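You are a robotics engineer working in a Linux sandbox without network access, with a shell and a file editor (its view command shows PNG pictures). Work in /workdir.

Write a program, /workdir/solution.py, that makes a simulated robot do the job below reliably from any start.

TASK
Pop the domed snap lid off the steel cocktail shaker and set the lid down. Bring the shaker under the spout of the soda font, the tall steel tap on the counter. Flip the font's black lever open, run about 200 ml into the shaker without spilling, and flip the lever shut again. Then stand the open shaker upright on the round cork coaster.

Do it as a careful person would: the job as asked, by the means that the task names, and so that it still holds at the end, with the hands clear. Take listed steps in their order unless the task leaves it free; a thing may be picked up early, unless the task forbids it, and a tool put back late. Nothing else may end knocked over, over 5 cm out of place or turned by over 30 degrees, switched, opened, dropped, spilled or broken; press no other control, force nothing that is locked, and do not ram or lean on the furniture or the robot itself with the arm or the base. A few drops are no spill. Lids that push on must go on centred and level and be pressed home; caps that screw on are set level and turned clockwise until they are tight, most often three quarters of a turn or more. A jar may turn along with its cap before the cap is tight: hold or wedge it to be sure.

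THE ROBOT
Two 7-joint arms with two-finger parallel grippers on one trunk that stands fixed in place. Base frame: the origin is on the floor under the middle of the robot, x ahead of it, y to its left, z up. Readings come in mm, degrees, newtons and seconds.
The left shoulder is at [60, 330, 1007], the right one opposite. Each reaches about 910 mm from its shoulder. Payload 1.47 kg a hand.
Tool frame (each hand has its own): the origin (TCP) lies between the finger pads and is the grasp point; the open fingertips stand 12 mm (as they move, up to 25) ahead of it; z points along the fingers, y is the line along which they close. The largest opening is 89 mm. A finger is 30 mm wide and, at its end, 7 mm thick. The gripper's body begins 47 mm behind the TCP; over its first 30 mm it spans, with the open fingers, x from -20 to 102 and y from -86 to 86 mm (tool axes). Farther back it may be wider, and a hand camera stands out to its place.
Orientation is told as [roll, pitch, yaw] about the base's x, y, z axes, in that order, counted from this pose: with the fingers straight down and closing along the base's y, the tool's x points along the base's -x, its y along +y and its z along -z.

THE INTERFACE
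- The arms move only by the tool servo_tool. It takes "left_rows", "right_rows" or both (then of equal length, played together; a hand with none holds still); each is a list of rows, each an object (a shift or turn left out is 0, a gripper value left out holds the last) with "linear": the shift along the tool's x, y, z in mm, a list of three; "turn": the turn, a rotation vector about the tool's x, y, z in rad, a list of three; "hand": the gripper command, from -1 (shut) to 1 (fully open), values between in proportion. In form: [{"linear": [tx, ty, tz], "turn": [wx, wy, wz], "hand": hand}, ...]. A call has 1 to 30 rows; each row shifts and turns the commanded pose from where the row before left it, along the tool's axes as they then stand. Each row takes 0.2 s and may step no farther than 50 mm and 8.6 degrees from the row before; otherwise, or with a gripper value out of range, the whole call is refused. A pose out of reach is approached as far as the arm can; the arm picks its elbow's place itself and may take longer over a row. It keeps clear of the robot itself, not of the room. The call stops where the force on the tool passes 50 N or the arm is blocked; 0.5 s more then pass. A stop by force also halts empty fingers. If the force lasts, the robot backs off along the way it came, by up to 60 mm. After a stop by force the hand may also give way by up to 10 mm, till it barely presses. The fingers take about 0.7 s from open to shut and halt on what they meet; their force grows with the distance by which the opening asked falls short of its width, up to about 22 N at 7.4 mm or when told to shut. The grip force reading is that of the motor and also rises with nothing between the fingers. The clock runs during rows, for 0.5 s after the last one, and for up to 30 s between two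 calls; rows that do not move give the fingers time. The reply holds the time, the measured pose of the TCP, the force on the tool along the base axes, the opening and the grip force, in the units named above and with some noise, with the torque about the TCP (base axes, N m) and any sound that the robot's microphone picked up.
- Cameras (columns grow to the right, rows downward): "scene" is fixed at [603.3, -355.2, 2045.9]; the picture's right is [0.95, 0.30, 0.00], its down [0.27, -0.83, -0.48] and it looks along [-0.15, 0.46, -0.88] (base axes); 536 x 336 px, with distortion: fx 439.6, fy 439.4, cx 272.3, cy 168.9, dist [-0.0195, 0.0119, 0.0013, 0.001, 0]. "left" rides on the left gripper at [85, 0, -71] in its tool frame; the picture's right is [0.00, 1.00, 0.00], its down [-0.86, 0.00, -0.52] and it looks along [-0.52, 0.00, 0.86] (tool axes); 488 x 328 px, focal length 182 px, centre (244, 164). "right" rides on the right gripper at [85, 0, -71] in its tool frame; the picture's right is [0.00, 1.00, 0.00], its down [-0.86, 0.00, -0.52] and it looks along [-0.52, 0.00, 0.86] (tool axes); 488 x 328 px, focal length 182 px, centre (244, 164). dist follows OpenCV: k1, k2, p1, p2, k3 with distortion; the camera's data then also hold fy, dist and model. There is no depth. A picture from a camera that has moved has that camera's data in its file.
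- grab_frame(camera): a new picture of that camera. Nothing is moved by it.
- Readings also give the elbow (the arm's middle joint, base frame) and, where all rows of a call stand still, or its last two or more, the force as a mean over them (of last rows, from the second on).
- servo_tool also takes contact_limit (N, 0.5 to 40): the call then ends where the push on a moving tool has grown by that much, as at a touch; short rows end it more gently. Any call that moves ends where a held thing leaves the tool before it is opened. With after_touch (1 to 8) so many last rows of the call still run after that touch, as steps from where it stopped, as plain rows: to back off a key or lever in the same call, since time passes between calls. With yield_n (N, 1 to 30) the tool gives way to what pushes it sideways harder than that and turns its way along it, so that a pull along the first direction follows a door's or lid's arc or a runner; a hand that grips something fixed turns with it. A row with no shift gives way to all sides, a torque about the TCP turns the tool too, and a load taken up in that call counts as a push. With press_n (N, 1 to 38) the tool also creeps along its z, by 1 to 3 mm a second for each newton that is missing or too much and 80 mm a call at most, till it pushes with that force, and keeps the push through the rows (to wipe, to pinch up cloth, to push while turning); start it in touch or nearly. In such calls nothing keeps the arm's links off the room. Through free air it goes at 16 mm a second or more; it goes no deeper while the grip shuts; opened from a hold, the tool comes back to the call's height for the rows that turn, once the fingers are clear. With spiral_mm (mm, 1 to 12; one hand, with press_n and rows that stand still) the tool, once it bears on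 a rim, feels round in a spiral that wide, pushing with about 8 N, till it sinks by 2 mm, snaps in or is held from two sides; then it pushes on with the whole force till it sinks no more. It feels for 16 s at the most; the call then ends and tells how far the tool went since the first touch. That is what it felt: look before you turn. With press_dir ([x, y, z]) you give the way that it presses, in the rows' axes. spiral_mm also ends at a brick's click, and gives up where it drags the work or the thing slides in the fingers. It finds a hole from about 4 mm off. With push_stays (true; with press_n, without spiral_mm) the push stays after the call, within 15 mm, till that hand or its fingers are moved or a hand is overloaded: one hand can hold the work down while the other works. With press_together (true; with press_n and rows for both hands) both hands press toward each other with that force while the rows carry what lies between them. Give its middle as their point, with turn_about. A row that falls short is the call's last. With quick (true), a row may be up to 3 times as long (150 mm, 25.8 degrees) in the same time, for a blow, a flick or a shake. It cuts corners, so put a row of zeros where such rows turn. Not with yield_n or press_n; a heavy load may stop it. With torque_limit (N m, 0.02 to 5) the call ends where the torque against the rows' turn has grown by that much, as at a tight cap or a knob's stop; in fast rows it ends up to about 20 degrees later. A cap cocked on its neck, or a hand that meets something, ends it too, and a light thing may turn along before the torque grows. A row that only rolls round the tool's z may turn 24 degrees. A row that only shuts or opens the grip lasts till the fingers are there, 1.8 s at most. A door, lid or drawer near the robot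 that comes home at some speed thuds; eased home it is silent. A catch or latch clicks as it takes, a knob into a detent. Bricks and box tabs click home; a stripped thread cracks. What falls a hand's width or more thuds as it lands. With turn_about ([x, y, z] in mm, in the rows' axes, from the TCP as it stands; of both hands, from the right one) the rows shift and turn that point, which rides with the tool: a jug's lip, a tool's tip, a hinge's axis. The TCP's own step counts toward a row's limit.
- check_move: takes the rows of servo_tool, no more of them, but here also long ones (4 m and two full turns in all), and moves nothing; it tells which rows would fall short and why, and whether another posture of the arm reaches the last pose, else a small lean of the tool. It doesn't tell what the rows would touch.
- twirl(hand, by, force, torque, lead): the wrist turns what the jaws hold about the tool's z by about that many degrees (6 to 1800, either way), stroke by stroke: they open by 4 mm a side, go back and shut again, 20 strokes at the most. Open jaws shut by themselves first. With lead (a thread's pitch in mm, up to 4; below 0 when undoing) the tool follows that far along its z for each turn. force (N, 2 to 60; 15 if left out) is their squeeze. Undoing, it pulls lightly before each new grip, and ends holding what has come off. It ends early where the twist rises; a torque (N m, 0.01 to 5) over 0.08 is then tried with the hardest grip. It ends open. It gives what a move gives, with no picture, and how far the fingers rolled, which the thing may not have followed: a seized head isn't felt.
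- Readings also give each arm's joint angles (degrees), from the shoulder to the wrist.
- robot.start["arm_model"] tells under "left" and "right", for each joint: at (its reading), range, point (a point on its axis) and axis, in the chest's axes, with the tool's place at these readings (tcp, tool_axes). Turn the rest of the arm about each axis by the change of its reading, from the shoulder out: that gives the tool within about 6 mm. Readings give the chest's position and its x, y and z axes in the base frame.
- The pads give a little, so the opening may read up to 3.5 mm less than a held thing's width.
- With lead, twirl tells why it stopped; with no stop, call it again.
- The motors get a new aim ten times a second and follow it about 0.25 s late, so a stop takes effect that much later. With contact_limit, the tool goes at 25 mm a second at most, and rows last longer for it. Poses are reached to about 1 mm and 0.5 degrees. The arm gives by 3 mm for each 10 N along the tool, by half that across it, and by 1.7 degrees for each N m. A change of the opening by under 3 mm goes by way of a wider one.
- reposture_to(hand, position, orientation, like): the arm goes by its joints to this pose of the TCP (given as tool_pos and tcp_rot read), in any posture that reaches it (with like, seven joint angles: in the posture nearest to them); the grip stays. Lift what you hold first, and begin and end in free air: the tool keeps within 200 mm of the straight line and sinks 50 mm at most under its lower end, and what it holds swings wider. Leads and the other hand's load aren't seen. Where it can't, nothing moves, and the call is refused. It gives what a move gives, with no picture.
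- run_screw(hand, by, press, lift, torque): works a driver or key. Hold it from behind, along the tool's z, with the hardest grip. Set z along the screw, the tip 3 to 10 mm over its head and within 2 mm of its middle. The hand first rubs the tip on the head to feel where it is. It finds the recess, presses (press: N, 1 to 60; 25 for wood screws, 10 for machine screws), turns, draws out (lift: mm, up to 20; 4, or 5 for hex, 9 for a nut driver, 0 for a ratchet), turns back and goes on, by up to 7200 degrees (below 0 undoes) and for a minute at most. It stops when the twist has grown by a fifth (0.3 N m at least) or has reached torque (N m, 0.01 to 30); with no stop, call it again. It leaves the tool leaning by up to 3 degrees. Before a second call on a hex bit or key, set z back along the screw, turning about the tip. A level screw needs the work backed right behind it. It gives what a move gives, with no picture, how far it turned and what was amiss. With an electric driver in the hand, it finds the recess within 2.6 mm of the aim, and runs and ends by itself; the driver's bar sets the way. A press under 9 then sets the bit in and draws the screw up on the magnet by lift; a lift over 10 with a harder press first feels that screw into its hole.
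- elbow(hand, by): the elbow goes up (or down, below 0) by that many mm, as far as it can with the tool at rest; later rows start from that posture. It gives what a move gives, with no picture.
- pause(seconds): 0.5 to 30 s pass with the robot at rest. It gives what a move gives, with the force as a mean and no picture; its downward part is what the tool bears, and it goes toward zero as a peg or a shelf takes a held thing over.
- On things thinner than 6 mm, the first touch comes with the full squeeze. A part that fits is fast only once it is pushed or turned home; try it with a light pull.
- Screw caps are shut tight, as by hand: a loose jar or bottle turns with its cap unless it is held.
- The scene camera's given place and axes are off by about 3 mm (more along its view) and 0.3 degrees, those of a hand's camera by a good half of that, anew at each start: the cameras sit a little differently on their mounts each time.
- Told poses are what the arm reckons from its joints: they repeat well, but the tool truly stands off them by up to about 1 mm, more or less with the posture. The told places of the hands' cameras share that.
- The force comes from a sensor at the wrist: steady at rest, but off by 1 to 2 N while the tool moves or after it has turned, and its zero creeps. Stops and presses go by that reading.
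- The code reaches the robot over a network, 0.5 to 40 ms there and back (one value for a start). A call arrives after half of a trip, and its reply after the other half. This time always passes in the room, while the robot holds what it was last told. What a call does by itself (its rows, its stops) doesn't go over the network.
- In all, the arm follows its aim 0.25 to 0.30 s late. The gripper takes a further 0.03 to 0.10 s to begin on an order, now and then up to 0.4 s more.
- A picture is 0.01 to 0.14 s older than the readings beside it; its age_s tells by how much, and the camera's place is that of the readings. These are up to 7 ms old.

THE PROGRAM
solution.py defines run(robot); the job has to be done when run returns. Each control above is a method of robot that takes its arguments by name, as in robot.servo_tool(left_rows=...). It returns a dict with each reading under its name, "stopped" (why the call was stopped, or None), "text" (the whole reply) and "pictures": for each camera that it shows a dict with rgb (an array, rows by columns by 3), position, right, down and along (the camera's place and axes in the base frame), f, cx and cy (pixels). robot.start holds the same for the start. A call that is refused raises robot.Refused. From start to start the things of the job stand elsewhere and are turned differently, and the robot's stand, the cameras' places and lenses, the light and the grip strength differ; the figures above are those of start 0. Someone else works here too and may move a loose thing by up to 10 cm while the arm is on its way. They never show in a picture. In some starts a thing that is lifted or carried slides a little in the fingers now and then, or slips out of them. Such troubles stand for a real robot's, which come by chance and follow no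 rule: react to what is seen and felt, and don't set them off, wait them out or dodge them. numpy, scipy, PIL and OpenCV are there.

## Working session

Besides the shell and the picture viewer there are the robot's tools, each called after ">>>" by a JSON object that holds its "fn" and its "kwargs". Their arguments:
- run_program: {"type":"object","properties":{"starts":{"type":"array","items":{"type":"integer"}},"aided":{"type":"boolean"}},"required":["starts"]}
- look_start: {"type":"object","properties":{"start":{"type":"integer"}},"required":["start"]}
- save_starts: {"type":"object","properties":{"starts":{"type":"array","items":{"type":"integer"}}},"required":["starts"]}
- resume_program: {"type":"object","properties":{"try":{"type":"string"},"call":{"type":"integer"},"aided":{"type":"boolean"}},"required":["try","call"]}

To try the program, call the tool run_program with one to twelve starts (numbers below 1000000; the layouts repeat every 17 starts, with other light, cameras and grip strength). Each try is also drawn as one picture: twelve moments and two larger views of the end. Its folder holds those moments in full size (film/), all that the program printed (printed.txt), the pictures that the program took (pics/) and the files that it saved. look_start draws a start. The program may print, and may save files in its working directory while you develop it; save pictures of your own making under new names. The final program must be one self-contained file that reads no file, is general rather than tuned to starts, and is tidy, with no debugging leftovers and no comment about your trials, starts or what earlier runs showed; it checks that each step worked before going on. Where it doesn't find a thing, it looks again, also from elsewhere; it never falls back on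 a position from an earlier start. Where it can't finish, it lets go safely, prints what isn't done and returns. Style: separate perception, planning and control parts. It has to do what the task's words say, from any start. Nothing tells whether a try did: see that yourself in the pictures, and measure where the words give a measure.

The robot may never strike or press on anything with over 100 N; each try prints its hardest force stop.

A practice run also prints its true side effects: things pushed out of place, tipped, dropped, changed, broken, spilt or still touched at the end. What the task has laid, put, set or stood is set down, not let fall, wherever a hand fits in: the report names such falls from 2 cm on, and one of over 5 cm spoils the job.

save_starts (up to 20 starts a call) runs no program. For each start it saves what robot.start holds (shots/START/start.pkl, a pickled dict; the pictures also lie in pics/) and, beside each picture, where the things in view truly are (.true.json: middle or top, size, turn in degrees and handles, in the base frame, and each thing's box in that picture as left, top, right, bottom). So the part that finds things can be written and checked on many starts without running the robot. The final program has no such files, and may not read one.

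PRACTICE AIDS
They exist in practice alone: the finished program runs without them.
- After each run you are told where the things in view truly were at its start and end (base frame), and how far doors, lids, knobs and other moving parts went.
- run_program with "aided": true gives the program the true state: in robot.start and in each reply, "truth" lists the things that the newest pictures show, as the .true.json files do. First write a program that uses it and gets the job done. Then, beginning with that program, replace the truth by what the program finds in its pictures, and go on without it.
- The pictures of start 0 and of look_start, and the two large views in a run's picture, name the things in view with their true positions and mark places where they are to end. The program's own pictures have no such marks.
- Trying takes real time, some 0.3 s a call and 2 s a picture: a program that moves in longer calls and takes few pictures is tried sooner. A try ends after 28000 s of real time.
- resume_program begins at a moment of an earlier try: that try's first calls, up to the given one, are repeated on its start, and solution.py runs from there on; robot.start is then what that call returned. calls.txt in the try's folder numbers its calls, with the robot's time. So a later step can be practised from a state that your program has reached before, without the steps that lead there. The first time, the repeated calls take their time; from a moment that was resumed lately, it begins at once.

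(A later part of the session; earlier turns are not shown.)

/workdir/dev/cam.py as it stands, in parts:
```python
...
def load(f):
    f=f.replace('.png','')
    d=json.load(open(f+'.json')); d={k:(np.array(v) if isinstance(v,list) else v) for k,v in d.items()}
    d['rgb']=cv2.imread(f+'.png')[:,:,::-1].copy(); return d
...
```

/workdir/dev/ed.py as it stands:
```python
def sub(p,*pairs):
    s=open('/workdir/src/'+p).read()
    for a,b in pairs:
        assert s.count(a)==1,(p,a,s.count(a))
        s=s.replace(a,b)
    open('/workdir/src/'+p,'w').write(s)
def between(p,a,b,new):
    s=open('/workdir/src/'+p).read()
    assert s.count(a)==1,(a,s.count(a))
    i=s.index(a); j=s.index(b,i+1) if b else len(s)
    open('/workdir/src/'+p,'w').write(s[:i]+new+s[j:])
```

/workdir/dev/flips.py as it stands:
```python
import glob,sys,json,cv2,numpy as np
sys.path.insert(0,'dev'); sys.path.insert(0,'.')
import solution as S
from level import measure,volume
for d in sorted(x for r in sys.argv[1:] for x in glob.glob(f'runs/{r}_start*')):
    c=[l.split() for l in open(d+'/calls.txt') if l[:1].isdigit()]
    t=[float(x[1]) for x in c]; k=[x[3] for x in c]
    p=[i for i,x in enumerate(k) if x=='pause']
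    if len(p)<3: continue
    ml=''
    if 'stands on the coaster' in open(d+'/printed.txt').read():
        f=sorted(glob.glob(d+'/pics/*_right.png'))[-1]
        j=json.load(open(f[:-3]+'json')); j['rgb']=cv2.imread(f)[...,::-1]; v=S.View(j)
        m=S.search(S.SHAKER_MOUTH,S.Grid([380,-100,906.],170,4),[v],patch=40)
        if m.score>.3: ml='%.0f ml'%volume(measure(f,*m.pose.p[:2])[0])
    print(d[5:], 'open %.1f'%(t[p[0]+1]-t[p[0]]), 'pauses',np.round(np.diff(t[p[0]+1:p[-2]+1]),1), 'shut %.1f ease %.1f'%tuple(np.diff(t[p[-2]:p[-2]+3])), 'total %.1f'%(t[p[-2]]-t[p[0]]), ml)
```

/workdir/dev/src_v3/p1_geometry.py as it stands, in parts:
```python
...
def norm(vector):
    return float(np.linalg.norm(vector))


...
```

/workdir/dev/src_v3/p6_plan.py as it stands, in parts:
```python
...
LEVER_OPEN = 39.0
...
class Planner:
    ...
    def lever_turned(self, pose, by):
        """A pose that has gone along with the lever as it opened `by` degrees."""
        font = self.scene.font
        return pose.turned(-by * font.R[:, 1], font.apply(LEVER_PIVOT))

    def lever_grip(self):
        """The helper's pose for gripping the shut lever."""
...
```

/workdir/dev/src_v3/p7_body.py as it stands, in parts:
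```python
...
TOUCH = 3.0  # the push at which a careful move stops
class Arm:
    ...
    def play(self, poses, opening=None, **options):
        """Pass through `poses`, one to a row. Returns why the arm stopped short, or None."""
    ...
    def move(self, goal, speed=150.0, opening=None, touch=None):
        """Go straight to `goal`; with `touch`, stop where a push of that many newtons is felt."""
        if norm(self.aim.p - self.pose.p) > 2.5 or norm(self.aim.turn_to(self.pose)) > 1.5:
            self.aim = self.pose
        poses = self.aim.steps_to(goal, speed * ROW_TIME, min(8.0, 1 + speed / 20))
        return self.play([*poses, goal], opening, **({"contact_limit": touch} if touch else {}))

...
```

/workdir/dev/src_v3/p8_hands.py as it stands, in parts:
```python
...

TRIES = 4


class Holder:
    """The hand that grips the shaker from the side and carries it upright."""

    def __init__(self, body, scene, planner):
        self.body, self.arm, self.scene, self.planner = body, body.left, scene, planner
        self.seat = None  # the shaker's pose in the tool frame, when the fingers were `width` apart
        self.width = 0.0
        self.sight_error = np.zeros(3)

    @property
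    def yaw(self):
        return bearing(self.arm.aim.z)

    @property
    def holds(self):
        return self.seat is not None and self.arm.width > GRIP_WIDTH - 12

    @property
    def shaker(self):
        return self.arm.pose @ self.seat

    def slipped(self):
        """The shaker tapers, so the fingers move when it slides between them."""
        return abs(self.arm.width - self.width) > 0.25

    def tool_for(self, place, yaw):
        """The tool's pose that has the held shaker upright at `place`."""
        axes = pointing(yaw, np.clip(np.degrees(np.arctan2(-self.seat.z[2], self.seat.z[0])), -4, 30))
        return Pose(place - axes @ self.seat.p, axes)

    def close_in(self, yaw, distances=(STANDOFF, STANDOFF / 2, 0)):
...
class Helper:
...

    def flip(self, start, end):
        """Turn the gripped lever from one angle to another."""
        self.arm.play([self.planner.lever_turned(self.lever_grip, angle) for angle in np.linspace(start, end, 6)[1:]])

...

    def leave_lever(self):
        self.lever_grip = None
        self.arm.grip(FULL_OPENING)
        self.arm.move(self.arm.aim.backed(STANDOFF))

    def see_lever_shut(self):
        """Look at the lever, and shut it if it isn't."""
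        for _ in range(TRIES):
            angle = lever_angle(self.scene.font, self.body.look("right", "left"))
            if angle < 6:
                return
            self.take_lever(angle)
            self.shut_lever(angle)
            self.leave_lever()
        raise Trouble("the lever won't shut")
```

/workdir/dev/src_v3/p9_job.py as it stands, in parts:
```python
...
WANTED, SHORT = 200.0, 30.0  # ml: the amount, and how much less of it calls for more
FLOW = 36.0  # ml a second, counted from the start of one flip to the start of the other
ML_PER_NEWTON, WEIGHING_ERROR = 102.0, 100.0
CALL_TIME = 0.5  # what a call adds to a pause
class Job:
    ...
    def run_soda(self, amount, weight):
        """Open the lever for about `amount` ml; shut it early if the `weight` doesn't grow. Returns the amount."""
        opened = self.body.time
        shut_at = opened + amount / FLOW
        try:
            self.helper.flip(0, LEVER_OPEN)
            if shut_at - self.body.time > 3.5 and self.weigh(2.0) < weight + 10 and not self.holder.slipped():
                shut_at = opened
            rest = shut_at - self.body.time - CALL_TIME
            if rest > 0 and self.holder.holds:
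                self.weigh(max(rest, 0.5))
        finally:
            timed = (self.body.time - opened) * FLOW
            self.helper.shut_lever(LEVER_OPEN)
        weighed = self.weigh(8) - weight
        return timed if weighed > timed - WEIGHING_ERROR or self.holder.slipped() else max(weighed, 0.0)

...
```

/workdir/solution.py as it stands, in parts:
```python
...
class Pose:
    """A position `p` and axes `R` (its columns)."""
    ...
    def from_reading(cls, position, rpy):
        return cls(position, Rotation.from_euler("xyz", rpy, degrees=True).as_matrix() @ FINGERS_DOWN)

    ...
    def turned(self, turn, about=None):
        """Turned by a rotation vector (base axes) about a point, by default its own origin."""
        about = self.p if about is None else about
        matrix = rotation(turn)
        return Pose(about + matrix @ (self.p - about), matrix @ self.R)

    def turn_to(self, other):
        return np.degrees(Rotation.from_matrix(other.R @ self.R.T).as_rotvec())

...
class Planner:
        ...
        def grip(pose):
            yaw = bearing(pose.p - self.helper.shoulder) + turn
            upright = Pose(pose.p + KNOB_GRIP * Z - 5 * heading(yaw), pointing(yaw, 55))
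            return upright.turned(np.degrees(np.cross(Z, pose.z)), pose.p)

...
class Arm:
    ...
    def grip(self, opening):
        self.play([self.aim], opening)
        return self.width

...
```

```bash
cd /workdir && python3 - <<'E'
import pickle,numpy as np,glob
np.set_printoptions(precision=1,suppress=True,linewidth=200)
for d in ['025_start30','025_start33','025_start38','026_start33','027_start36','024_start33','024_start30','026_start30','026_start36','024_start38','025_start32']:
    L=pickle.load(open(f'runs/{d}/rec.pkl','rb'))
    p=[i for i,x in enumerate(L) if x[0]=='pause']
    a,b=L[p[0]][2],L[p[0]+1][2]
    print(d,'dt %.2f'%(b['time']-a['time']),'stopped',b['stopped'],'rows',len(L[p[0]+1][1]['right_rows']))
    print('   ',np.array(a['right_joint angles']),'->',np.array(b['right_joint angles']),' elbow',np.array(b['right_elbow'])-a['right_elbow'],'F',b['right_contact_force'])
    if d in('025_start30','024_start30'):
        print(b['text'][:900]); print(L[p[0]+1][1])
E
```

```text
025_start30 dt 2.50 stopped None rows 5
    [-114.   -24.2  121.8   85.8   47.7   13.   -28.5] -> [-113.6  -35.3  117.8  110.9    7.2  -56.8   17.8]  elbow [ 17.8  40.3 -31. ] F [-1.9, 2.2, 1.2]
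time: 137.6
left_tool_pos: [707.6, -122.2, 1005.7]
left_tcp_rot: [2.5, 85.5, 117.6]
left_contact_force: [0.1, -0.1, -2.2]
left_torque: [-0.01, 0.0, -0.02]
left_width: 77.5
left_gripper_force: 23.3
left_joint angles: [69.3, 60.8, -65.3, 87.9, 150.0, 70.7, -109.8]
left_elbow: [198.9, 97.9, 1131.0]
right_tool_pos: [702.0, -122.2, 1238.8]
right_tcp_rot: [155.2, 70.1, -13.1]
right_contact_force: [-1.9, 2.2, 1.2]
right_torque: [-0.18, -0.05, 0.15]
right_width: 22.3
right_gripper_force: 23.8
right_joint angles: [-113.6, -35.3, 117.8, 110.9, 7.2, -56.8, 17.8]
right_elbow: [177.9, -174.9, 1232.0]
right joints allow a turn about the tool's z of: [190.0, -100.0]
chest position: [-0.1, 0.1, 1007.1]
chest axes: [[1.0, 0.0, 0.0001], [0.0, 1.0, -0.0001], [-0.0001, 0.0001, 1.0]]
{'right_rows': [{'linear': [-5.616755713428647, -2.9175809187679933, -11.08259181915663], 'turn': [-0.010717104929423533, 0.13248041075282438, -0.029445003795516952]}, {'linear': [-5.616755713428551, -2.9175809187679893, -11.082591819156654], 'turn': [-0.01071710492942353, 0.13248041075282438, -0.02944500379551696]}, {'linear': [-5.616755713428613, -2.9175809187679738, -11.082591819156619], 'turn': [-0.010717104929423505, 0.1324804107528243, -0.029445003795516938]}, {'linear': [-5.616755713428603, -2.9175809187680013, -11.082591819156656], 'turn': [-0.010717104929423509, 0.13248041075282435, -0.029445003795516952]}, {'linear': [-5.616755713428602, -2.9175809187679915, -11.082591819156642], 'turn': [-0.010717104929423559, 0.13248041075282457, -0.02944500379551699]}]}
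025_start33 dt 2.60 stopped None rows 5
    [-110.8  -24.1  114.3   88.4   54.3   14.   -34.1] -> [-119.8  -29.7  123.1  113.9    5.9  -59.3   14.6]  elbow [ 29.   13.1 -19.2] F [-1.3, 2.4, 1.9]
025_start38 dt 2.70 stopped None rows 5
    [-141.6  -60.5  103.2   33.    77.3   39.   -14.5] -> [-140.7  -45.6  148.9   77.1   12.4  -44.7    2. ]  elbow [-32.9  10.   39.1] F [-0.8, -2.8, 0.0]
026_start33 dt 2.60 stopped None rows 5
    [-110.6  -25.3  112.9   87.6   56.2   15.4  -35.1] -> [-125.5  -26.7  131.3  113.5    6.1  -59.7    9.3]  elbow [30.  -7.  -9.9] F [-1.1, 2.7, 1.2]
027_start36 dt 2.50 stopped None rows 5
    [-114.8  -23.4  123.2   86.2   44.6   12.2  -26.4] -> [-141.7  -22.4  158.9  110.4    9.5  -58.3   -7.9]  elbow [ 34.7 -29.1  -5.9] F [0.8, -1.7, 0.2]
024_start33 dt 1.80 stopped None rows 5
    [-118.   -19.6  124.8   89.6   41.2   10.6  -26.6] -> [-145.6  -21.1  158.1  113.     7.2  -60.7   -4.3]  elbow [ 38.2 -23.1 -10. ] F [-0.4, 1.5, 1.1]
024_start30 dt 1.70 stopped None rows 5
    [-115.8  -22.6  124.8   86.4   43.6   11.6  -26.2] -> [-142.5  -22.6  159.9  110.1    9.6  -59.    -8.1]  elbow [ 36.  -26.2  -8. ] F [-0.7, 2.4, -0.2]
time: 124.7
left_tool_pos: [705.6, -120.0, 1005.6]
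left_tcp_rot: [3.3, 85.5, 118.5]
left_contact_force: [0.2, -0.3, -1.8]
left_torque: [0.05, 0.03, -0.02]
left_width: 77.5
left_gripper_force: 23.7
left_joint angles: [69.7, 60.4, -65.5, 88.9, 150.0, 71.0, -110.0]
left_elbow: [196.9, 97.0, 1132.9]
right_tool_pos: [701.1, -122.7, 1240.0]
right_tcp_rot: [155.5, 70.1, -13.2]
right_contact_force: [-0.7, 2.4, -0.2]
right_torque: [0.04, -0.1, -0.25]
right_width: 22.8
right_gripper_force: 23.9
right_joint angles: [-142.5, -22.6, 159.9, 110.1, 9.6, -59.0, -8.1]
right_elbow: [196.1, -248.2, 1257.9]
right joints allow a turn about the tool's z of: [190.0, -240.0]
chest position: [-0.1, 0.1, 1007.1]
chest axes: [[1.0, 0.0, 0.0], [0.0, 1.0, -0.0001], [0.0, 0.0001, 1.0]]
{'right_rows': [{'linear': [-5.61528388837293, -2.933569443637382, -11.079105738413443], 'turn': [-0.010775824275689249, 0.13243968599168301, -0.02960633387346719]}, {'linear': [-5.615283888373074, -2.9335694436373956, -11.079105738413489], 'turn': [-0.010775824275689261, 0.132439685991683, -0.02960633387346719]}, {'linear': [-5.615283888372891, -2.9335694436373823, -11.079105738413466], 'turn': [-0.010775824275689239, 0.132439685991683, -0.029606333873467186]}, {'linear': [-5.615283888373159, -2.933569443637402, -11.079105738413451], 'turn': [-0.010775824275689277, 0.13243968599168293, -0.029606333873467165]}, {'linear': [-5.615283888373005, -2.9335694436373907, -11.079105738413517], 'turn': [-0.010775824275689258, 0.1324396859916832, -0.02960633387346722]}]}
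026_start30 dt 1.70 stopped None rows 5
    [-116.1  -22.7  125.    86.2   42.3   11.9  -25. ] -> [-141.6  -22.9  158.5  109.9    9.   -59.    -7. ]  elbow [ 35.9 -22.9  -7.7] F [-0.4, 1.9, 0.3]
026_start36 dt 1.70 stopped None rows 5
    [-115.1  -23.1  123.5   86.1   44.4   12.6  -26.5] -> [-142.5  -22.7  159.7  110.1    9.1  -59.2   -7.7]  elbow [ 36.9 -28.   -7.1] F [1.3, -2.7, 0.2]
024_start38 dt 1.90 stopped None rows 5
    [  4.8  50.8  39.3  35.6 -52.1  32.   23.5] -> [   2.4   27.7   23.5   79.1 -170.1   34.3  149.3]  elbow [-71.1 -26.   84. ] F [1.2, -0.6, 0.0]
025_start32 dt 1.50 stopped None rows 5
    [-132.   -35.2  137.2   65.6   39.    17.9  -17. ] -> [-147.3  -33.7  167.4   91.7   12.   -52.6  -12.7]  elbow [ 17.8 -24.2  -1.9] F [-1.7, 1.4, 2.2]
```

```bash
cd /workdir && cat src/p0* src/p1* > solution.py && cat >> solution.py <<'E'
def run(robot):
    r=robot.start; aim=Pose.from_reading(r['right_tool_pos'],r['right_tcp_rot']); grip=aim
    pivot=np.array([765.,-170,1168])
    def go(angles):
        nonlocal aim
        rows=[]
        for a in angles:
            p=grip.turned(-a*Y,pivot)
            rows.append({'linear':((p.p-aim.p)@aim.R).tolist(),'turn':(np.radians(aim.turn_to(p))@aim.R).tolist()}); aim=p
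        return robot.servo_tool(right_rows=rows)
    def weigh(s):
        o=robot.pause(seconds=s); return o['time'],-o['left_mean force'][2]*102
    t,w0=weigh(4); last=0
    for a in (4,8,12,16,20,24,28):
        o=go([a]); ws=[weigh(1.5) for _ in range(3)]
        print(a,'call %.2f'%(o['time']-t),'j567',o['right_joint angles'][4:],'F',o['right_contact_force'],'ml',[round(w-w0) for _,w in ws],'flow %.1f'%((ws[2][1]-ws[0][1])/(ws[2][0]-ws[0][0])))
        t=ws[-1][0]; last=a
        if ws[-1][1]-w0>380: break
    go(np.linspace(last,0,6)[1:])
E
python3 -m py_compile solution.py
```

```text
(no output)
```

>>> {"fn": "resume_program", "kwargs": {"try": "runs/028_start50", "call": 71, "aided": true}}

```text
start 50: the program ran to its end; ended at 163 s after 26 calls; force stops 0; side effects: font lever is still touched; shaker is still touched; picture: runs/029_start50/film.png
truly, at the start (base frame, mm): cocktail shaker middle [360.0, 20.0, 975.0], turned -90.0 degrees; coaster middle [330.0, -180.0, 903.0], turned -90.0 degrees; yellow-banded cup middle [490.0, 300.0, 941.0], turned -90.0 degrees; shaker lid middle [360.0, 20.0, 1069.0], turned -90.0 degrees; green-banded cup middle [515.0, 420.0, 941.0], turned -90.0 degrees; muddler middle [485.0, 150.0, 914.0], turned -82.0 degrees; red-banded cup middle [500.0, 550.0, 941.0], turned -90.0 degrees; blue-banded cup middle [630.0, 480.0, 941.0], turned -90.0 degrees
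truly, at the end (base frame, mm): cocktail shaker middle [708.0, -169.0, 1004.0], turned -48.0 degrees; coaster middle [330.0, -180.0, 903.0], turned -90.0 degrees; soda font lever middle [765.0, -170.0, 1246.0], turned to 0.2 degrees (shut 0.0, open 40.0); drip tray grate middle [710.0, -170.0, 911.0], turned -90.0 degrees; soda font drip tray middle [710.0, -170.0, 909.0], turned -90.0 degrees; guest card middle [500.0, -150.0, 900.0], turned 8.0 degrees; syrup pump bottle middle [830.0, 50.0, 991.0], turned -90.0 degrees; syrup pump middle [811.0, 50.0, 1115.0], slid to -0.0 (shut 0.0, open 20.0); guest card middle [470.0, -250.0, 900.0], turned 17.0 degrees; shaker lid middle [602.0, 71.0, 929.0], turned -104.0 degrees; guest card middle [480.0, -50.0, 900.0], turned -1.0 degrees; muddler middle [485.0, 150.0, 914.0], turned -82.0 degrees; grenadine bottle middle [840.0, 230.0, 1011.0], turned -98.0 degrees; lid middle [840.0, 230.0, 1118.0], turned -98.0 degrees
truly, parts that move: soda font lever turns from 0 (shut) to 40 (open) degrees: 0 at the start, 0 to 23.8 on the way, 0.2 at the end; syrup pump slides from 0 (shut) to 20 (open) mm: -0 at the start, -0 to -0 on the way, -0 at the end
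4 call 0.70 j567 [62.9, 7.5, -44.0] F [0.6, -0.9, 0.4] ml [9, 17, 22] flow 3.3
8 call 0.80 j567 [72.0, -0.8, -57.8] F [0.5, 0.2, 0.3] ml [29, 26, 40] flow 2.8
12 call 1.40 j567 [110.9, 14.3, -78.2] F [0.8, -0.8, 0.1] ml [71, 82, 108] flow 9.2
16 call 0.70 j567 [125.7, 14.7, -91.7] F [0.4, -1.4, 0.1] ml [135, 146, 175] flow 10.2
20 call 0.70 j567 [140.1, 18.4, -101.7] F [-0.1, -1.8, 0.3] ml [243, 273, 303] flow 15.0
24 call 0.80 j567 [149.9, 22.7, -106.3] F [0.5, -0.7, 0.8] ml [367, 413, 469] flow 25.5
```

```bash
cd /workdir && python3 - <<'E'
exec(open('dev/ed.py').read())
between('p8_hands.py','    def flip(self, start, end):','    def leave_lever(self):','''    def flip(self, end):
        """Turn the gripped lever to an angle. Returns the ml that run meanwhile."""
        begun, start = self.body.time, norm(self.lever_grip.turn_to(self.arm.aim))
        angles = np.linspace(start, end, int(abs(end - start) / 8) + 2)[1:]
        self.arm.play([self.planner.lever_turned(self.lever_grip, angle) for angle in angles])
        return FLOW * (self.body.time - begun) * (start + end) / (2 * LEVER_OPEN)

    def open_lever(self):
        """Flip the gripped lever open. The arm may dwell on the way, so the ml are counted stage by stage."""
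        return sum(self.flip(LEVER_OPEN * stage / 3) for stage in (1, 2, 3))

    def shut_lever(self):
        """Flip the gripped lever back, and ease it against its stop."""
        self.flip(1)
        self.arm.move(self.planner.lever_turned(self.lever_grip, -2), speed=10, touch=2 * TOUCH)

''')
sub('p8_hands.py',('self.shut_lever(angle)','self.shut_lever()'),
 ('TRIES = 4\n','TRIES = 4\nFLOW = 36.0  # ml a second with the lever open; less in proportion to its angle\n'))
sub('p9_job.py',('''FLOW = 36.0  # ml a second, counted from the start of one flip to the start of the other
''','''TRAILING = 31.0  # ml that still run while the lever is flipped shut
'''))
between('p9_job.py','        opened = self.body.time\n','        weighed = self.weigh(8) - weight','''        try:
            timed = self.helper.open_lever() + TRAILING
            opened = self.body.time
            shut_at = opened + (amount - timed) / FLOW
            if shut_at - opened > 2.5 and self.weigh(1.0) < weight + 10 and not self.holder.slipped():
                shut_at = opened
            rest = shut_at - self.body.time - CALL_TIME
            if rest > 0 and self.holder.holds:
                self.weigh(max(rest, 0.5))
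            timed += (self.body.time - opened) * FLOW
        finally:
            self.helper.shut_lever()
''')
E
grep -n "flip\|shut_lever" src/*.py dev/trace.py | cut -c1-170; awk 'length>120' src/*.py; dev/mk.sh
sed -i "s/print(d\[5:\].*/print(d[5:], 'calls', np.round(np.diff(t[p[0]:p[-1]]),1), ml)/" dev/flips.py
```

```text
src/p8_hands.py:226:    def flip(self, end):
src/p8_hands.py:235:        return sum(self.flip(LEVER_OPEN * stage / 3) for stage in (1, 2, 3))
src/p8_hands.py:237:    def shut_lever(self):
src/p8_hands.py:239:        self.flip(1)
src/p8_hands.py:254:            self.shut_lever()
src/p9_job.py:6:TRAILING = 31.0  # ml that still run while the lever is flipped shut
src/p9_job.py:181:            self.helper.shut_lever()
1707 solution.py
```

>>> {"fn": "run_program", "kwargs": {"starts": [50,33,38,30,36,44], "aided": true}}

```text
start 50: the program ran to its end; ended at 186 s after 117 calls; force stops 0; side effects: none; picture: runs/030_start50/film.png
truly, at the start (base frame, mm): cocktail shaker middle [360.0, 20.0, 975.0], turned -90.0 degrees; coaster middle [330.0, -180.0, 903.0], turned -90.0 degrees; yellow-banded cup middle [490.0, 300.0, 941.0], turned -90.0 degrees; shaker lid middle [360.0, 20.0, 1069.0], turned -90.0 degrees; green-banded cup middle [515.0, 420.0, 941.0], turned -90.0 degrees; muddler middle [485.0, 150.0, 914.0], turned -82.0 degrees; red-banded cup middle [500.0, 550.0, 941.0], turned -90.0 degrees; blue-banded cup middle [630.0, 480.0, 941.0], turned -90.0 degrees
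truly, at the end (base frame, mm): cocktail shaker middle [329.0, -181.0, 981.0], turned -117.0 degrees; coaster middle [330.0, -180.0, 903.0], turned -90.0 degrees; guest card middle [480.0, -50.0, 900.0], turned -1.0 degrees; guest card middle [500.0, -150.0, 900.0], turned 8.0 degrees; guest card middle [470.0, -250.0, 900.0], turned 17.0 degrees; muddler middle [485.0, 150.0, 914.0], turned -82.0 degrees; shaker lid middle [601.0, 69.0, 929.0], turned -104.0 degrees; soda font lever middle [765.0, -170.0, 1246.0], turned to -0.0 degrees (shut 0.0, open 40.0); drip tray grate middle [710.0, -170.0, 911.0], turned -90.0 degrees; soda font drip tray middle [710.0, -170.0, 909.0], turned -90.0 degrees
truly, parts that move: soda font lever turns from 0 (shut) to 40 (open) degrees: 0 at the start, 0 to 32.9 on the way, -0 at the end; syrup pump slides from 0 (shut) to 20 (open) mm: -0 at the start, -0 to -0 on the way, -0 at the end
The filled shaker stands on the coaster.

start 33: the program ran to its end; ended at 195 s after 130 calls; force stops 0; side effects: none; picture: runs/030_start33/film.png
truly, at the start (base frame, mm): cocktail shaker middle [360.0, 20.0, 975.0], turned -90.0 degrees; coaster middle [330.0, -180.0, 903.0], turned -90.0 degrees; yellow-banded cup middle [490.0, 300.0, 941.0], turned -90.0 degrees; green-banded cup middle [515.0, 420.0, 941.0], turned -90.0 degrees; shaker lid middle [360.0, 20.0, 1069.0], turned -90.0 degrees; red-banded cup middle [500.0, 550.0, 941.0], turned -90.0 degrees; muddler middle [485.0, 150.0, 914.0], turned -82.0 degrees; blue-banded cup middle [630.0, 480.0, 941.0], turned -90.0 degrees; lid middle [840.0, 230.0, 1118.0], turned -98.0 degrees
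truly, at the end (base frame, mm): cocktail shaker middle [332.0, -177.0, 981.0], turned -117.0 degrees; coaster middle [330.0, -180.0, 903.0], turned -90.0 degrees; shaker lid middle [265.0, -60.0, 929.0], turned -86.0 degrees; guest card middle [480.0, -50.0, 900.0], turned -1.0 degrees; guest card middle [500.0, -150.0, 900.0], turned 8.0 degrees; guest card middle [470.0, -250.0, 900.0], turned 17.0 degrees; muddler middle [485.0, 150.0, 914.0], turned -82.0 degrees; soda font lever middle [765.0, -170.0, 1246.0], turned to 0.0 degrees (shut 0.0, open 40.0); drip tray grate middle [710.0, -170.0, 911.0], turned -90.0 degrees; soda font drip tray middle [710.0, -170.0, 909.0], turned -90.0 degrees
truly, parts that move: soda font lever turns from 0 (shut) to 40 (open) degrees: 0 at the start, 0 to 38.8 on the way, 0 at the end; syrup pump slides from 0 (shut) to 20 (open) mm: -0 at the start, -0 to -0 on the way, -0 at the end
The filled shaker stands on the coaster.

start 38: the program ran to its end; ended at 189 s after 119 calls; force stops 0; side effects: none; picture: runs/030_start38/film.png
truly, at the start (base frame, mm): cocktail shaker middle [460.0, 120.0, 975.0], turned -90.0 degrees; coaster middle [430.0, -80.0, 903.0], turned -90.0 degrees; shaker lid middle [460.0, 120.0, 1069.0], turned -90.0 degrees; yellow-banded cup middle [590.0, 400.0, 941.0], turned -90.0 degrees; muddler middle [585.0, 250.0, 914.0], turned -82.0 degrees; guest card middle [570.0, -150.0, 900.0], turned 17.0 degrees
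truly, at the end (base frame, mm): cocktail shaker middle [429.0, -79.0, 981.0], turned -107.0 degrees; coaster middle [430.0, -80.0, 903.0], turned -90.0 degrees; shaker lid middle [361.0, 41.0, 929.0], turned -87.0 degrees; guest card middle [580.0, 50.0, 900.0], turned -1.0 degrees; guest card middle [600.0, -50.0, 900.0], turned 8.0 degrees; guest card middle [570.0, -150.0, 900.0], turned 17.0 degrees; muddler middle [585.0, 250.0, 914.0], turned -82.0 degrees; soda font lever middle [865.0, -70.0, 1246.0], turned to -0.0 degrees (shut 0.0, open 40.0); drip tray grate middle [810.0, -70.0, 911.0], turned -90.0 degrees
truly, parts that move: soda font lever turns from 0 (shut) to 40 (open) degrees: 0 at the start, 0 to 38.1 on the way, -0 at the end; syrup pump slides from 0 (shut) to 20 (open) mm: -0 at the start, -0 to -0 on the way, -0 at the end
The filled shaker stands on the coaster.

start 30: the program ran to its end; ended at 197 s after 123 calls; force stops 0; side effects: none; picture: runs/030_start30/film.png
truly, at the start (base frame, mm): cocktail shaker middle [360.0, 70.0, 975.0], turned -90.0 degrees; coaster middle [330.0, -130.0, 903.0], turned -90.0 degrees; yellow-banded cup middle [490.0, 350.0, 941.0], turned -90.0 degrees; shaker lid middle [360.0, 70.0, 1069.0], turned -90.0 degrees; green-banded cup middle [515.0, 470.0, 941.0], turned -90.0 degrees; muddler middle [485.0, 200.0, 914.0], turned -82.0 degrees; red-banded cup middle [500.0, 600.0, 941.0], turned -90.0 degrees; blue-banded cup middle [630.0, 530.0, 941.0], turned -90.0 degrees; lid middle [840.0, 280.0, 1118.0], turned -98.0 degrees; lid middle [840.0, 410.0, 1129.0], turned -85.0 degrees
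truly, at the end (base frame, mm): cocktail shaker middle [334.0, -128.0, 981.0], turned -127.0 degrees; coaster middle [330.0, -129.0, 903.0], turned -90.0 degrees; shaker lid middle [271.0, -19.0, 929.0], turned -87.0 degrees; guest card middle [480.0, 0.0, 900.0], turned -1.0 degrees; guest card middle [500.0, -100.0, 900.0], turned 8.0 degrees; guest card middle [470.0, -200.0, 900.0], turned 17.0 degrees; muddler middle [485.0, 200.0, 914.0], turned -82.0 degrees; soda font lever middle [765.0, -120.0, 1246.0], turned to -0.0 degrees (shut 0.0, open 40.0); drip tray grate middle [710.0, -120.0, 911.0], turned -90.0 degrees; soda font drip tray middle [710.0, -120.0, 909.0], turned -90.0 degrees; syrup pump middle [811.0, 100.0, 1115.0], slid to -0.0 (shut 0.0, open 20.0)
truly, parts that move: soda font lever turns from 0 (shut) to 40 (open) degrees: 0 at the start, 0 to 38.3 on the way, -0 at the end; syrup pump slides from 0 (shut) to 20 (open) mm: -0 at the start, -0 to -0 on the way, -0 at the end
The filled shaker stands on the coaster.

start 36: the program ran to its end; ended at 192 s after 120 calls; force stops 0; side effects: none; picture: runs/030_start36/film.png
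truly, at the start (base frame, mm): cocktail shaker middle [360.0, 70.0, 975.0], turned -90.0 degrees; coaster middle [330.0, -130.0, 903.0], turned -90.0 degrees; shaker lid middle [360.0, 70.0, 1069.0], turned -90.0 degrees; yellow-banded cup middle [490.0, 350.0, 941.0], turned -90.0 degrees; green-banded cup middle [515.0, 470.0, 941.0], turned -90.0 degrees; muddler middle [485.0, 200.0, 914.0], turned -82.0 degrees; red-banded cup middle [500.0, 600.0, 941.0], turned -90.0 degrees
truly, at the end (base frame, mm): cocktail shaker middle [331.0, -130.0, 981.0], turned -110.0 degrees; coaster middle [330.0, -130.0, 903.0], turned -90.0 degrees; shaker lid middle [265.0, -12.0, 929.0], turned -88.0 degrees; guest card middle [480.0, 0.0, 900.0], turned -1.0 degrees; guest card middle [500.0, -100.0, 900.0], turned 8.0 degrees; guest card middle [470.0, -200.0, 900.0], turned 17.0 degrees; muddler middle [485.0, 200.0, 914.0], turned -82.0 degrees; soda font lever middle [765.0, -120.0, 1246.0], turned to -0.0 degrees (shut 0.0, open 40.0); drip tray grate middle [710.0, -120.0, 911.0], turned -90.0 degrees; soda font drip tray middle [710.0, -120.0, 909.0], turned -90.0 degrees
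truly, parts that move: soda font lever turns from 0 (shut) to 40 (open) degrees: 0 at the start, 0 to 38.2 on the way, -0 at the end; syrup pump slides from 0 (shut) to 20 (open) mm: -0 at the start, -0 to -0 on the way, -0 at the end
The filled shaker stands on the coaster.

start 44: the program ran to its end; ended at 206 s after 127 calls; force stops 0; side effects: none; picture: runs/030_start44/film.png
truly, at the start (base frame, mm): cocktail shaker middle [460.0, 120.0, 975.0], turned -90.0 degrees; coaster middle [430.0, -80.0, 903.0], turned -90.0 degrees; shaker lid middle [460.0, 120.0, 1069.0], turned -90.0 degrees
truly, at the end (base frame, mm): cocktail shaker middle [433.0, -81.0, 981.0], turned -140.0 degrees; coaster middle [430.0, -80.0, 903.0], turned -90.0 degrees; guest card middle [580.0, 50.0, 900.0], turned -1.0 degrees; shaker lid middle [362.0, 43.0, 929.0], turned -87.0 degrees; guest card middle [600.0, -50.0, 900.0], turned 8.0 degrees; guest card middle [570.0, -150.0, 900.0], turned 17.0 degrees; muddler middle [585.0, 250.0, 914.0], turned -82.0 degrees; soda font lever middle [865.0, -70.0, 1246.0], turned to 0.2 degrees (shut 0.0, open 40.0); drip tray grate middle [810.0, -70.0, 911.0], turned -90.0 degrees; soda font drip tray middle [810.0, -70.0, 909.0], turned -90.0 degrees; syrup pump middle [911.0, 150.0, 1115.0], slid to -0.0 (shut 0.0, open 20.0)
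truly, parts that move: soda font lever turns from 0 (shut) to 40 (open) degrees: 0 at the start, 0 to 38.6 on the way, 0.2 at the end; syrup pump slides from 0 (shut) to 20 (open) mm: -0 at the start, -0 to -0 on the way, -0 at the end
The filled shaker stands on the coaster.
```

```bash
cd /workdir && python3 dev/flips.py 030; for d in runs/030_start*; do echo $d $(grep -o "weigh([0-9.]*) -> [-0-9.]*" $d/trace.txt | tr '\n' ' '); done
```

```text
030_start30 calls [1.5 1.1 1.  1.5 1.6 1.6 1.2] 211 ml
030_start33 calls [1.3 0.9 1.  1.5 1.7 1.7 1.1] 217 ml
030_start36 calls [1.2 1.  1.  1.5 1.7 1.6 1.2] 202 ml
030_start38 calls [1.  1.1 1.  1.5 1.6 1.8 1.1] 206 ml
030_start44 calls [1.  1.2 1.  1.5 1.7 1.9 1.1] 206 ml
030_start50 calls [1.5 1.  1.2 1.6 1.3 1.6 1.3] 168 ml
runs/030_start30 weigh(8) -> 237.7 weigh(1.0) -> 277.4 weigh(1.1) -> 334.6 weigh(8) -> 391.7
runs/030_start33 weigh(8) -> 192.8 weigh(1.0) -> 278.5 weigh(1.2) -> 333.5 weigh(8) -> 387.6
runs/030_start36 weigh(8) -> 177.5 weigh(1.0) -> 277.4 weigh(1.2) -> 337.6 weigh(8) -> 362.1
runs/030_start38 weigh(8) -> 164.2 weigh(1.0) -> 227.5 weigh(1.1) -> 283.6 weigh(8) -> 360.1
runs/030_start44 weigh(8) -> 211.1 weigh(1.0) -> 293.8 weigh(1.1) -> 346.8 weigh(8) -> 409.0
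runs/030_start50 weigh(8) -> 194.8 weigh(1.0) -> 296.8 weigh(0.8) -> 346.8 weigh(8) -> 356.0
```

```bash
cd /workdir && python3 - <<'E'
import pickle,numpy as np,glob,sys
sys.path.insert(0,'.')
import solution as S
np.set_printoptions(precision=1,suppress=True,linewidth=200)
for d in ['030_start50','030_start30','030_start33','030_start38','030_start44','030_start36']:
    L=pickle.load(open(f'runs/{d}/rec.pkl','rb'))
    p=[i for i,x in enumerate(L) if x[0]=='pause']
    P=lambda o:S.Pose.from_reading(o['right_tool_pos'],o['right_tcp_rot'])
    g=P(L[p[0]][2]); print(d,'grip',g.p,'z',np.round(g.z,2))
    for i in range(p[0],p[-1]+1):
        o=L[i][2]
        if L[i][0]=='pause' and i!=p[0]: continue
        print('  ',L[i][0][:5],'%.1f'%o['time'],'turn %.1f'%S.norm(g.turn_to(P(o))),np.array(o['right_joint angles']),'F',o['right_contact_force'],'stop',o['stopped'],'|',[l[:230] for l in o['text'].split('\n') if not l.startswith(('time','left','right','chest'))])
print(L[0][2]['arm_model']['right']['range'])
E
```

```text
030_start50 grip [ 759.1 -170.6 1261.3] z [ 0.9  0.2 -0.3]
   pause 116.8 turn 0.0 [-109.5  -25.6  112.    88.1   58.2   15.1  -36.2] F [0.2, -2.2, 0.3] stop None | []
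   servo 118.3 turn 13.1 [-96.3 -40.6  90.9  92.9 116.5  17.9 -79.7] F [0.5, -2.9, 0.2] stop None | []
   servo 119.3 turn 26.0 [ -91.2  -53.6   80.4  101.9  154.3   26.6 -104.8] F [0.9, -2.5, -0.1] stop None | []
   servo 120.5 turn 33.3 [ -89.   -55.    79.7  106.8  171.7   31.4 -120.7] F [1.1, -3.3, 0.1] stop None | []
   servo 125.0 turn 0.7 [-105.6  -30.7  103.8   87.5   68.9   18.9  -41.7] F [-2.2, -3.9, 0.5] stop None | []
   servo 126.3 turn 1.3 [-106.3  -31.7  102.6   86.2   66.7   22.4  -38.4] F [-2.6, -2.6, 0.4] stop stopped in row 4 (right hand): the force on the tool changed by as much as was asked; the commanded pose now lies on the row's line, as far along as the tool got | ["stopped in row 4 (right hand): the force on the tool changed by as much as was asked; the commanded pose now lies on the row's line, as far along as the tool got"]
030_start30 grip [ 759.7 -122.5 1264.4] z [ 0.9  0.2 -0.3]
   pause 122.3 turn 0.0 [-114.7  -23.6  122.8   85.7   44.9   12.9  -26.6] F [-0.1, -0.2, 0.1] stop None | []
   servo 123.8 turn 13.3 [-150.1  -13.8  175.6   95.7   49.   -17.6  -48. ] F [1.8, 1.0, 1.4] stop None | []
   servo 124.9 turn 25.9 [-147.8  -15.   168.1  108.1   13.9  -38.4  -14.5] F [-1.5, -0.9, 0.7] stop None | []
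   servo 125.9 turn 39.0 [-142.7  -22.5  159.9  110.     9.   -58.8   -7.9] F [-1.0, -0.8, 2.3] stop None | []
   servo 130.6 turn 1.1 [-127.3  -17.2  140.1   89.4   22.2    6.7  -11.8] F [-0.4, -0.3, 3.4] stop None | []
   servo 131.8 turn 0.6 [-126.9  -17.6  139.    88.    21.8    9.6  -10.7] F [-0.1, 0.9, 3.8] stop stopped in row 3 (right hand): the force on the tool changed by as much as was asked; the commanded pose now lies on the row's line, as far along as the tool got | ["stopped in row 3 (right hand): the force on the tool changed by as much as was asked; the commanded pose now lies on the row's line, as far along as the tool got"]
030_start33 grip [ 761.7 -171.7 1260.8] z [ 0.9  0.2 -0.3]
   pause 117.8 turn 0.0 [-117.5  -20.   124.2   89.5   42.    10.7  -26.6] F [-1.2, 2.1, 0.4] stop None | []
   servo 119.1 turn 13.0 [-155.5  -10.9  175.3  101.5   35.8  -17.9  -34.7] F [0.5, 4.2, 1.1] stop None | []
   servo 120.0 turn 26.2 [-154.8  -13.3  170.7  111.3   10.7  -40.3  -11.3] F [-1.7, 1.9, 0.2] stop None | []
   servo 121.0 turn 39.3 [-149.1  -20.9  162.2  112.9    6.9  -61.1   -5.6] F [-1.1, 1.4, 1.7] stop None | []
   servo 125.9 turn 1.3 [-133.6  -14.   144.1   93.1   19.4    4.6  -11.6] F [-0.3, 4.2, 1.4] stop None | []
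   servo 127.0 turn 0.5 [-132.7  -14.2  142.5   91.7   18.5    7.9  -10.2] F [-0.5, 3.4, 1.2] stop stopped in row 3 (right hand): the force on the tool changed by as much as was asked; the commanded pose now lies on the row's line, as far along as the tool got | ["stopped in row 3 (right hand): the force on the tool changed by as much as was asked; the commanded pose now lies on the row's line, as far along as the tool got"]
030_start38 grip [ 858.4  -71.1 1264.2] z [ 0.9  0.2 -0.3]
   pause 118.6 turn 0.0 [  4.6  50.6  39.3  36.  -52.8  32.   24.3] F [-1.2, 2.5, 0.2] stop None | []
   servo 119.6 turn 13.2 [  1.8  39.1  23.5  56.7 -78.8   9.1  61.7] F [1.8, 2.0, 0.2] stop None | []
   servo 120.7 turn 25.9 [   4.7   33.1   19.3   61.6 -144.6   11.9  127.9] F [2.2, 2.5, -0.3] stop None | []
   servo 121.7 turn 39.1 [  -0.3   28.2   27.1   79.3 -170.5   34.9  148. ] F [1.6, 1.2, 0.0] stop None | []
   servo 126.6 turn 1.4 [  3.7  48.3  36.5  40.3 -52.   28.4  26.3] F [-0.3, -0.4, 0.0] stop None | []
   servo 127.7 turn 0.1 [  4.9  49.8  37.3  36.8 -50.7  31.3  24. ] F [-1.9, 0.0, 0.0] stop stopped in row 3 (right hand): the force on the tool changed by as much as was asked; the commanded pose now lies on the row's line, as far along as the tool got | ["stopped in row 3 (right hand): the force on the tool changed by as much as was asked; the commanded pose now lies on the row's line, as far along as the tool got"]
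030_start44 grip [ 856.8  -71.9 1261.4] z [ 0.9  0.2 -0.3]
   pause 130.5 turn 0.0 [  3.1  49.2  39.5  39.3 -53.4  30.5  25.7] F [-0.4, 2.8, 0.3] stop None | []
   servo 131.5 turn 12.7 [  3.3  38.3  20.   57.7 -75.4   7.6  60.6] F [1.8, 3.6, -0.1] stop None | []
   servo 132.7 turn 25.6 [   5.8   32.8   17.6   61.9 -146.4   11.6  130.7] F [2.1, 4.7, -0.3] stop None | []
   servo 133.7 turn 38.8 [   1.3   27.7   24.8   80.  -170.7   35.2  149.5] F [4.0, 4.3, -0.2] stop None | []
   servo 138.8 turn 0.8 [  3.7  47.3  34.9  41.8 -50.2  28.   26.2] F [-0.4, 4.2, 0.1] stop None | []
   servo 139.9 turn 0.8 [  4.6  48.6  35.9  38.7 -48.7  30.9  23.7] F [-0.4, 4.1, 0.3] stop stopped in row 3 (right hand): the force on the tool changed by as much as was asked; the commanded pose now lies on the row's line, as far along as the tool got | ["stopped in row 3 (right hand): the force on the tool changed by as much as was asked; the commanded pose now lies on the row's line, as far along as the tool got"]
030_start36 grip [ 757.7 -123.2 1263.3] z [ 0.9  0.2 -0.3]
   pause 121.2 turn 0.0 [-114.5  -22.8  123.3   86.8   43.1   11.6  -25.3] F [-0.4, 2.4, 0.6] stop None | []
   servo 122.4 turn 13.2 [-150.1  -13.3  175.3   97.1   46.3  -18.3  -45.1] F [1.1, 3.6, 0.7] stop None | []
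   servo 123.4 turn 25.8 [-149.1  -14.9  169.9  108.6   14.8  -39.3  -15.5] F [1.2, 2.5, 0.2] stop None | []
   servo 124.4 turn 38.6 [-143.5  -22.3  161.3  110.5    9.6  -59.2   -8.8] F [1.2, 2.2, 0.2] stop None | []
   servo 129.2 turn 1.1 [-127.4  -16.5  140.4   90.5   20.6    5.7  -10.5] F [-0.2, 2.5, -0.3] stop None | []
   servo 130.4 turn 0.6 [-127.5  -16.9  139.9   89.    20.6    8.7  -10. ] F [-1.8, 0.8, 0.1] stop stopped in row 4 (right hand): the force on the tool changed by as much as was asked; the commanded pose now lies on the row's line, as far along as the tool got | ["stopped in row 4 (right hand): the force on the tool changed by as much as was asked; the commanded pose now lies on the row's line, as far along as the tool got"]
[[-175.0, 175.0], [-116.0, 118.0], [-175.0, 175.0], [-3.0, 181.0], [-175.0, 175.0], [-95.0, 178.0], [-175.0, 175.0]]
```

```bash
cd /workdir && python3 - <<'E'
exec(open('dev/ed.py').read())
sub('p8_hands.py',
 ('FLOW = 36.0  # ml a second with the lever open; less in proportion to its angle\n','FLOW = 0.92  # ml a second for each degree that the lever stands open\n'))
between('p8_hands.py','    def flip(self, end):','    def open_lever(self):','''    @property
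    def flow(self):
        """The ml a second that run now, told by how far the hand has really turned with the lever."""
        return FLOW * norm(self.lever_grip.turn_to(self.arm.pose))

    def flip(self, end):
        """Turn the gripped lever to an angle. Returns the ml that run meanwhile."""
        begun, flow_before = self.body.time, self.flow
        start = norm(self.lever_grip.turn_to(self.arm.aim))
        angles = np.linspace(start, end, int(abs(end - start) / 8) + 2)[1:]
        self.arm.play([self.planner.lever_turned(self.lever_grip, angle) for angle in angles])
        return (self.body.time - begun) * (flow_before + self.flow) / 2

''')
sub('p9_job.py',('''TRAILING = 31.0  # ml that still run while the lever is flipped shut
''','''TRAILING_TIME = 0.9  # flipping the lever shut lets as much run as this time with it open
'''))
between('p9_job.py','        try:\n            timed = self.helper.open_lever()','        finally:','''        try:
            timed = self.helper.open_lever()
            opened, flow = self.body.time, max(self.helper.flow, 1.0)
            shut_at = opened + (amount - timed) / flow - TRAILING_TIME
            if shut_at - opened > 2.5 and self.weigh(1.0) < weight + 10 and not self.holder.slipped():
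                shut_at = opened
            rest = shut_at - self.body.time - CALL_TIME
            if rest > 0 and self.holder.holds:
                self.weigh(float(np.clip(rest, 0.5, 30)))
            timed += (self.body.time - opened + TRAILING_TIME) * flow
''')
E
sed -n '/def weigh/,/def sight_coaster/p' src/p9_job.py; awk 'length>120' src/*.py; dev/mk.sh
```

```text
    def weigh(self, seconds):
        """What the holder bears over so many seconds, as ml of water."""
        return -self.body.call("pause", seconds=seconds)["left_mean force"][2] * ML_PER_NEWTON

    def run_soda(self, amount, weight):
        """Open the lever for about `amount` ml; shut it early if the `weight` doesn't grow. Returns the amount."""
        try:
            timed = self.helper.open_lever()
            opened, flow = self.body.time, max(self.helper.flow, 1.0)
            shut_at = opened + (amount - timed) / flow - TRAILING_TIME
            if shut_at - opened > 2.5 and self.weigh(1.0) < weight + 10 and not self.holder.slipped():
                shut_at = opened
            rest = shut_at - self.body.time - CALL_TIME
            if rest > 0 and self.holder.holds:
                self.weigh(float(np.clip(rest, 0.5, 30)))
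            timed += (self.body.time - opened + TRAILING_TIME) * flow
        finally:
            self.helper.shut_lever()
        weighed = self.weigh(8) - weight
        return timed if weighed > timed - WEIGHING_ERROR or self.holder.slipped() else max(weighed, 0.0)

    def fill(self):
        holder, helper = self.holder, self.helper
        filled = 0.0
        for _ in range(TRIES):
            helper.take_lever()
            weight = self.weigh(8)
            if not holder.slipped():
                filled += self.run_soda(WANTED - filled, weight)
            helper.leave_lever()
            helper.see_lever_shut()
            if filled > WANTED - SHORT:
                return
            holder.lift()
            self.centre_under_spout(holder.yaw)
        raise Trouble(f"only about {filled:.0f} ml have run")

    def sight_coaster(self):
1713 solution.py
```

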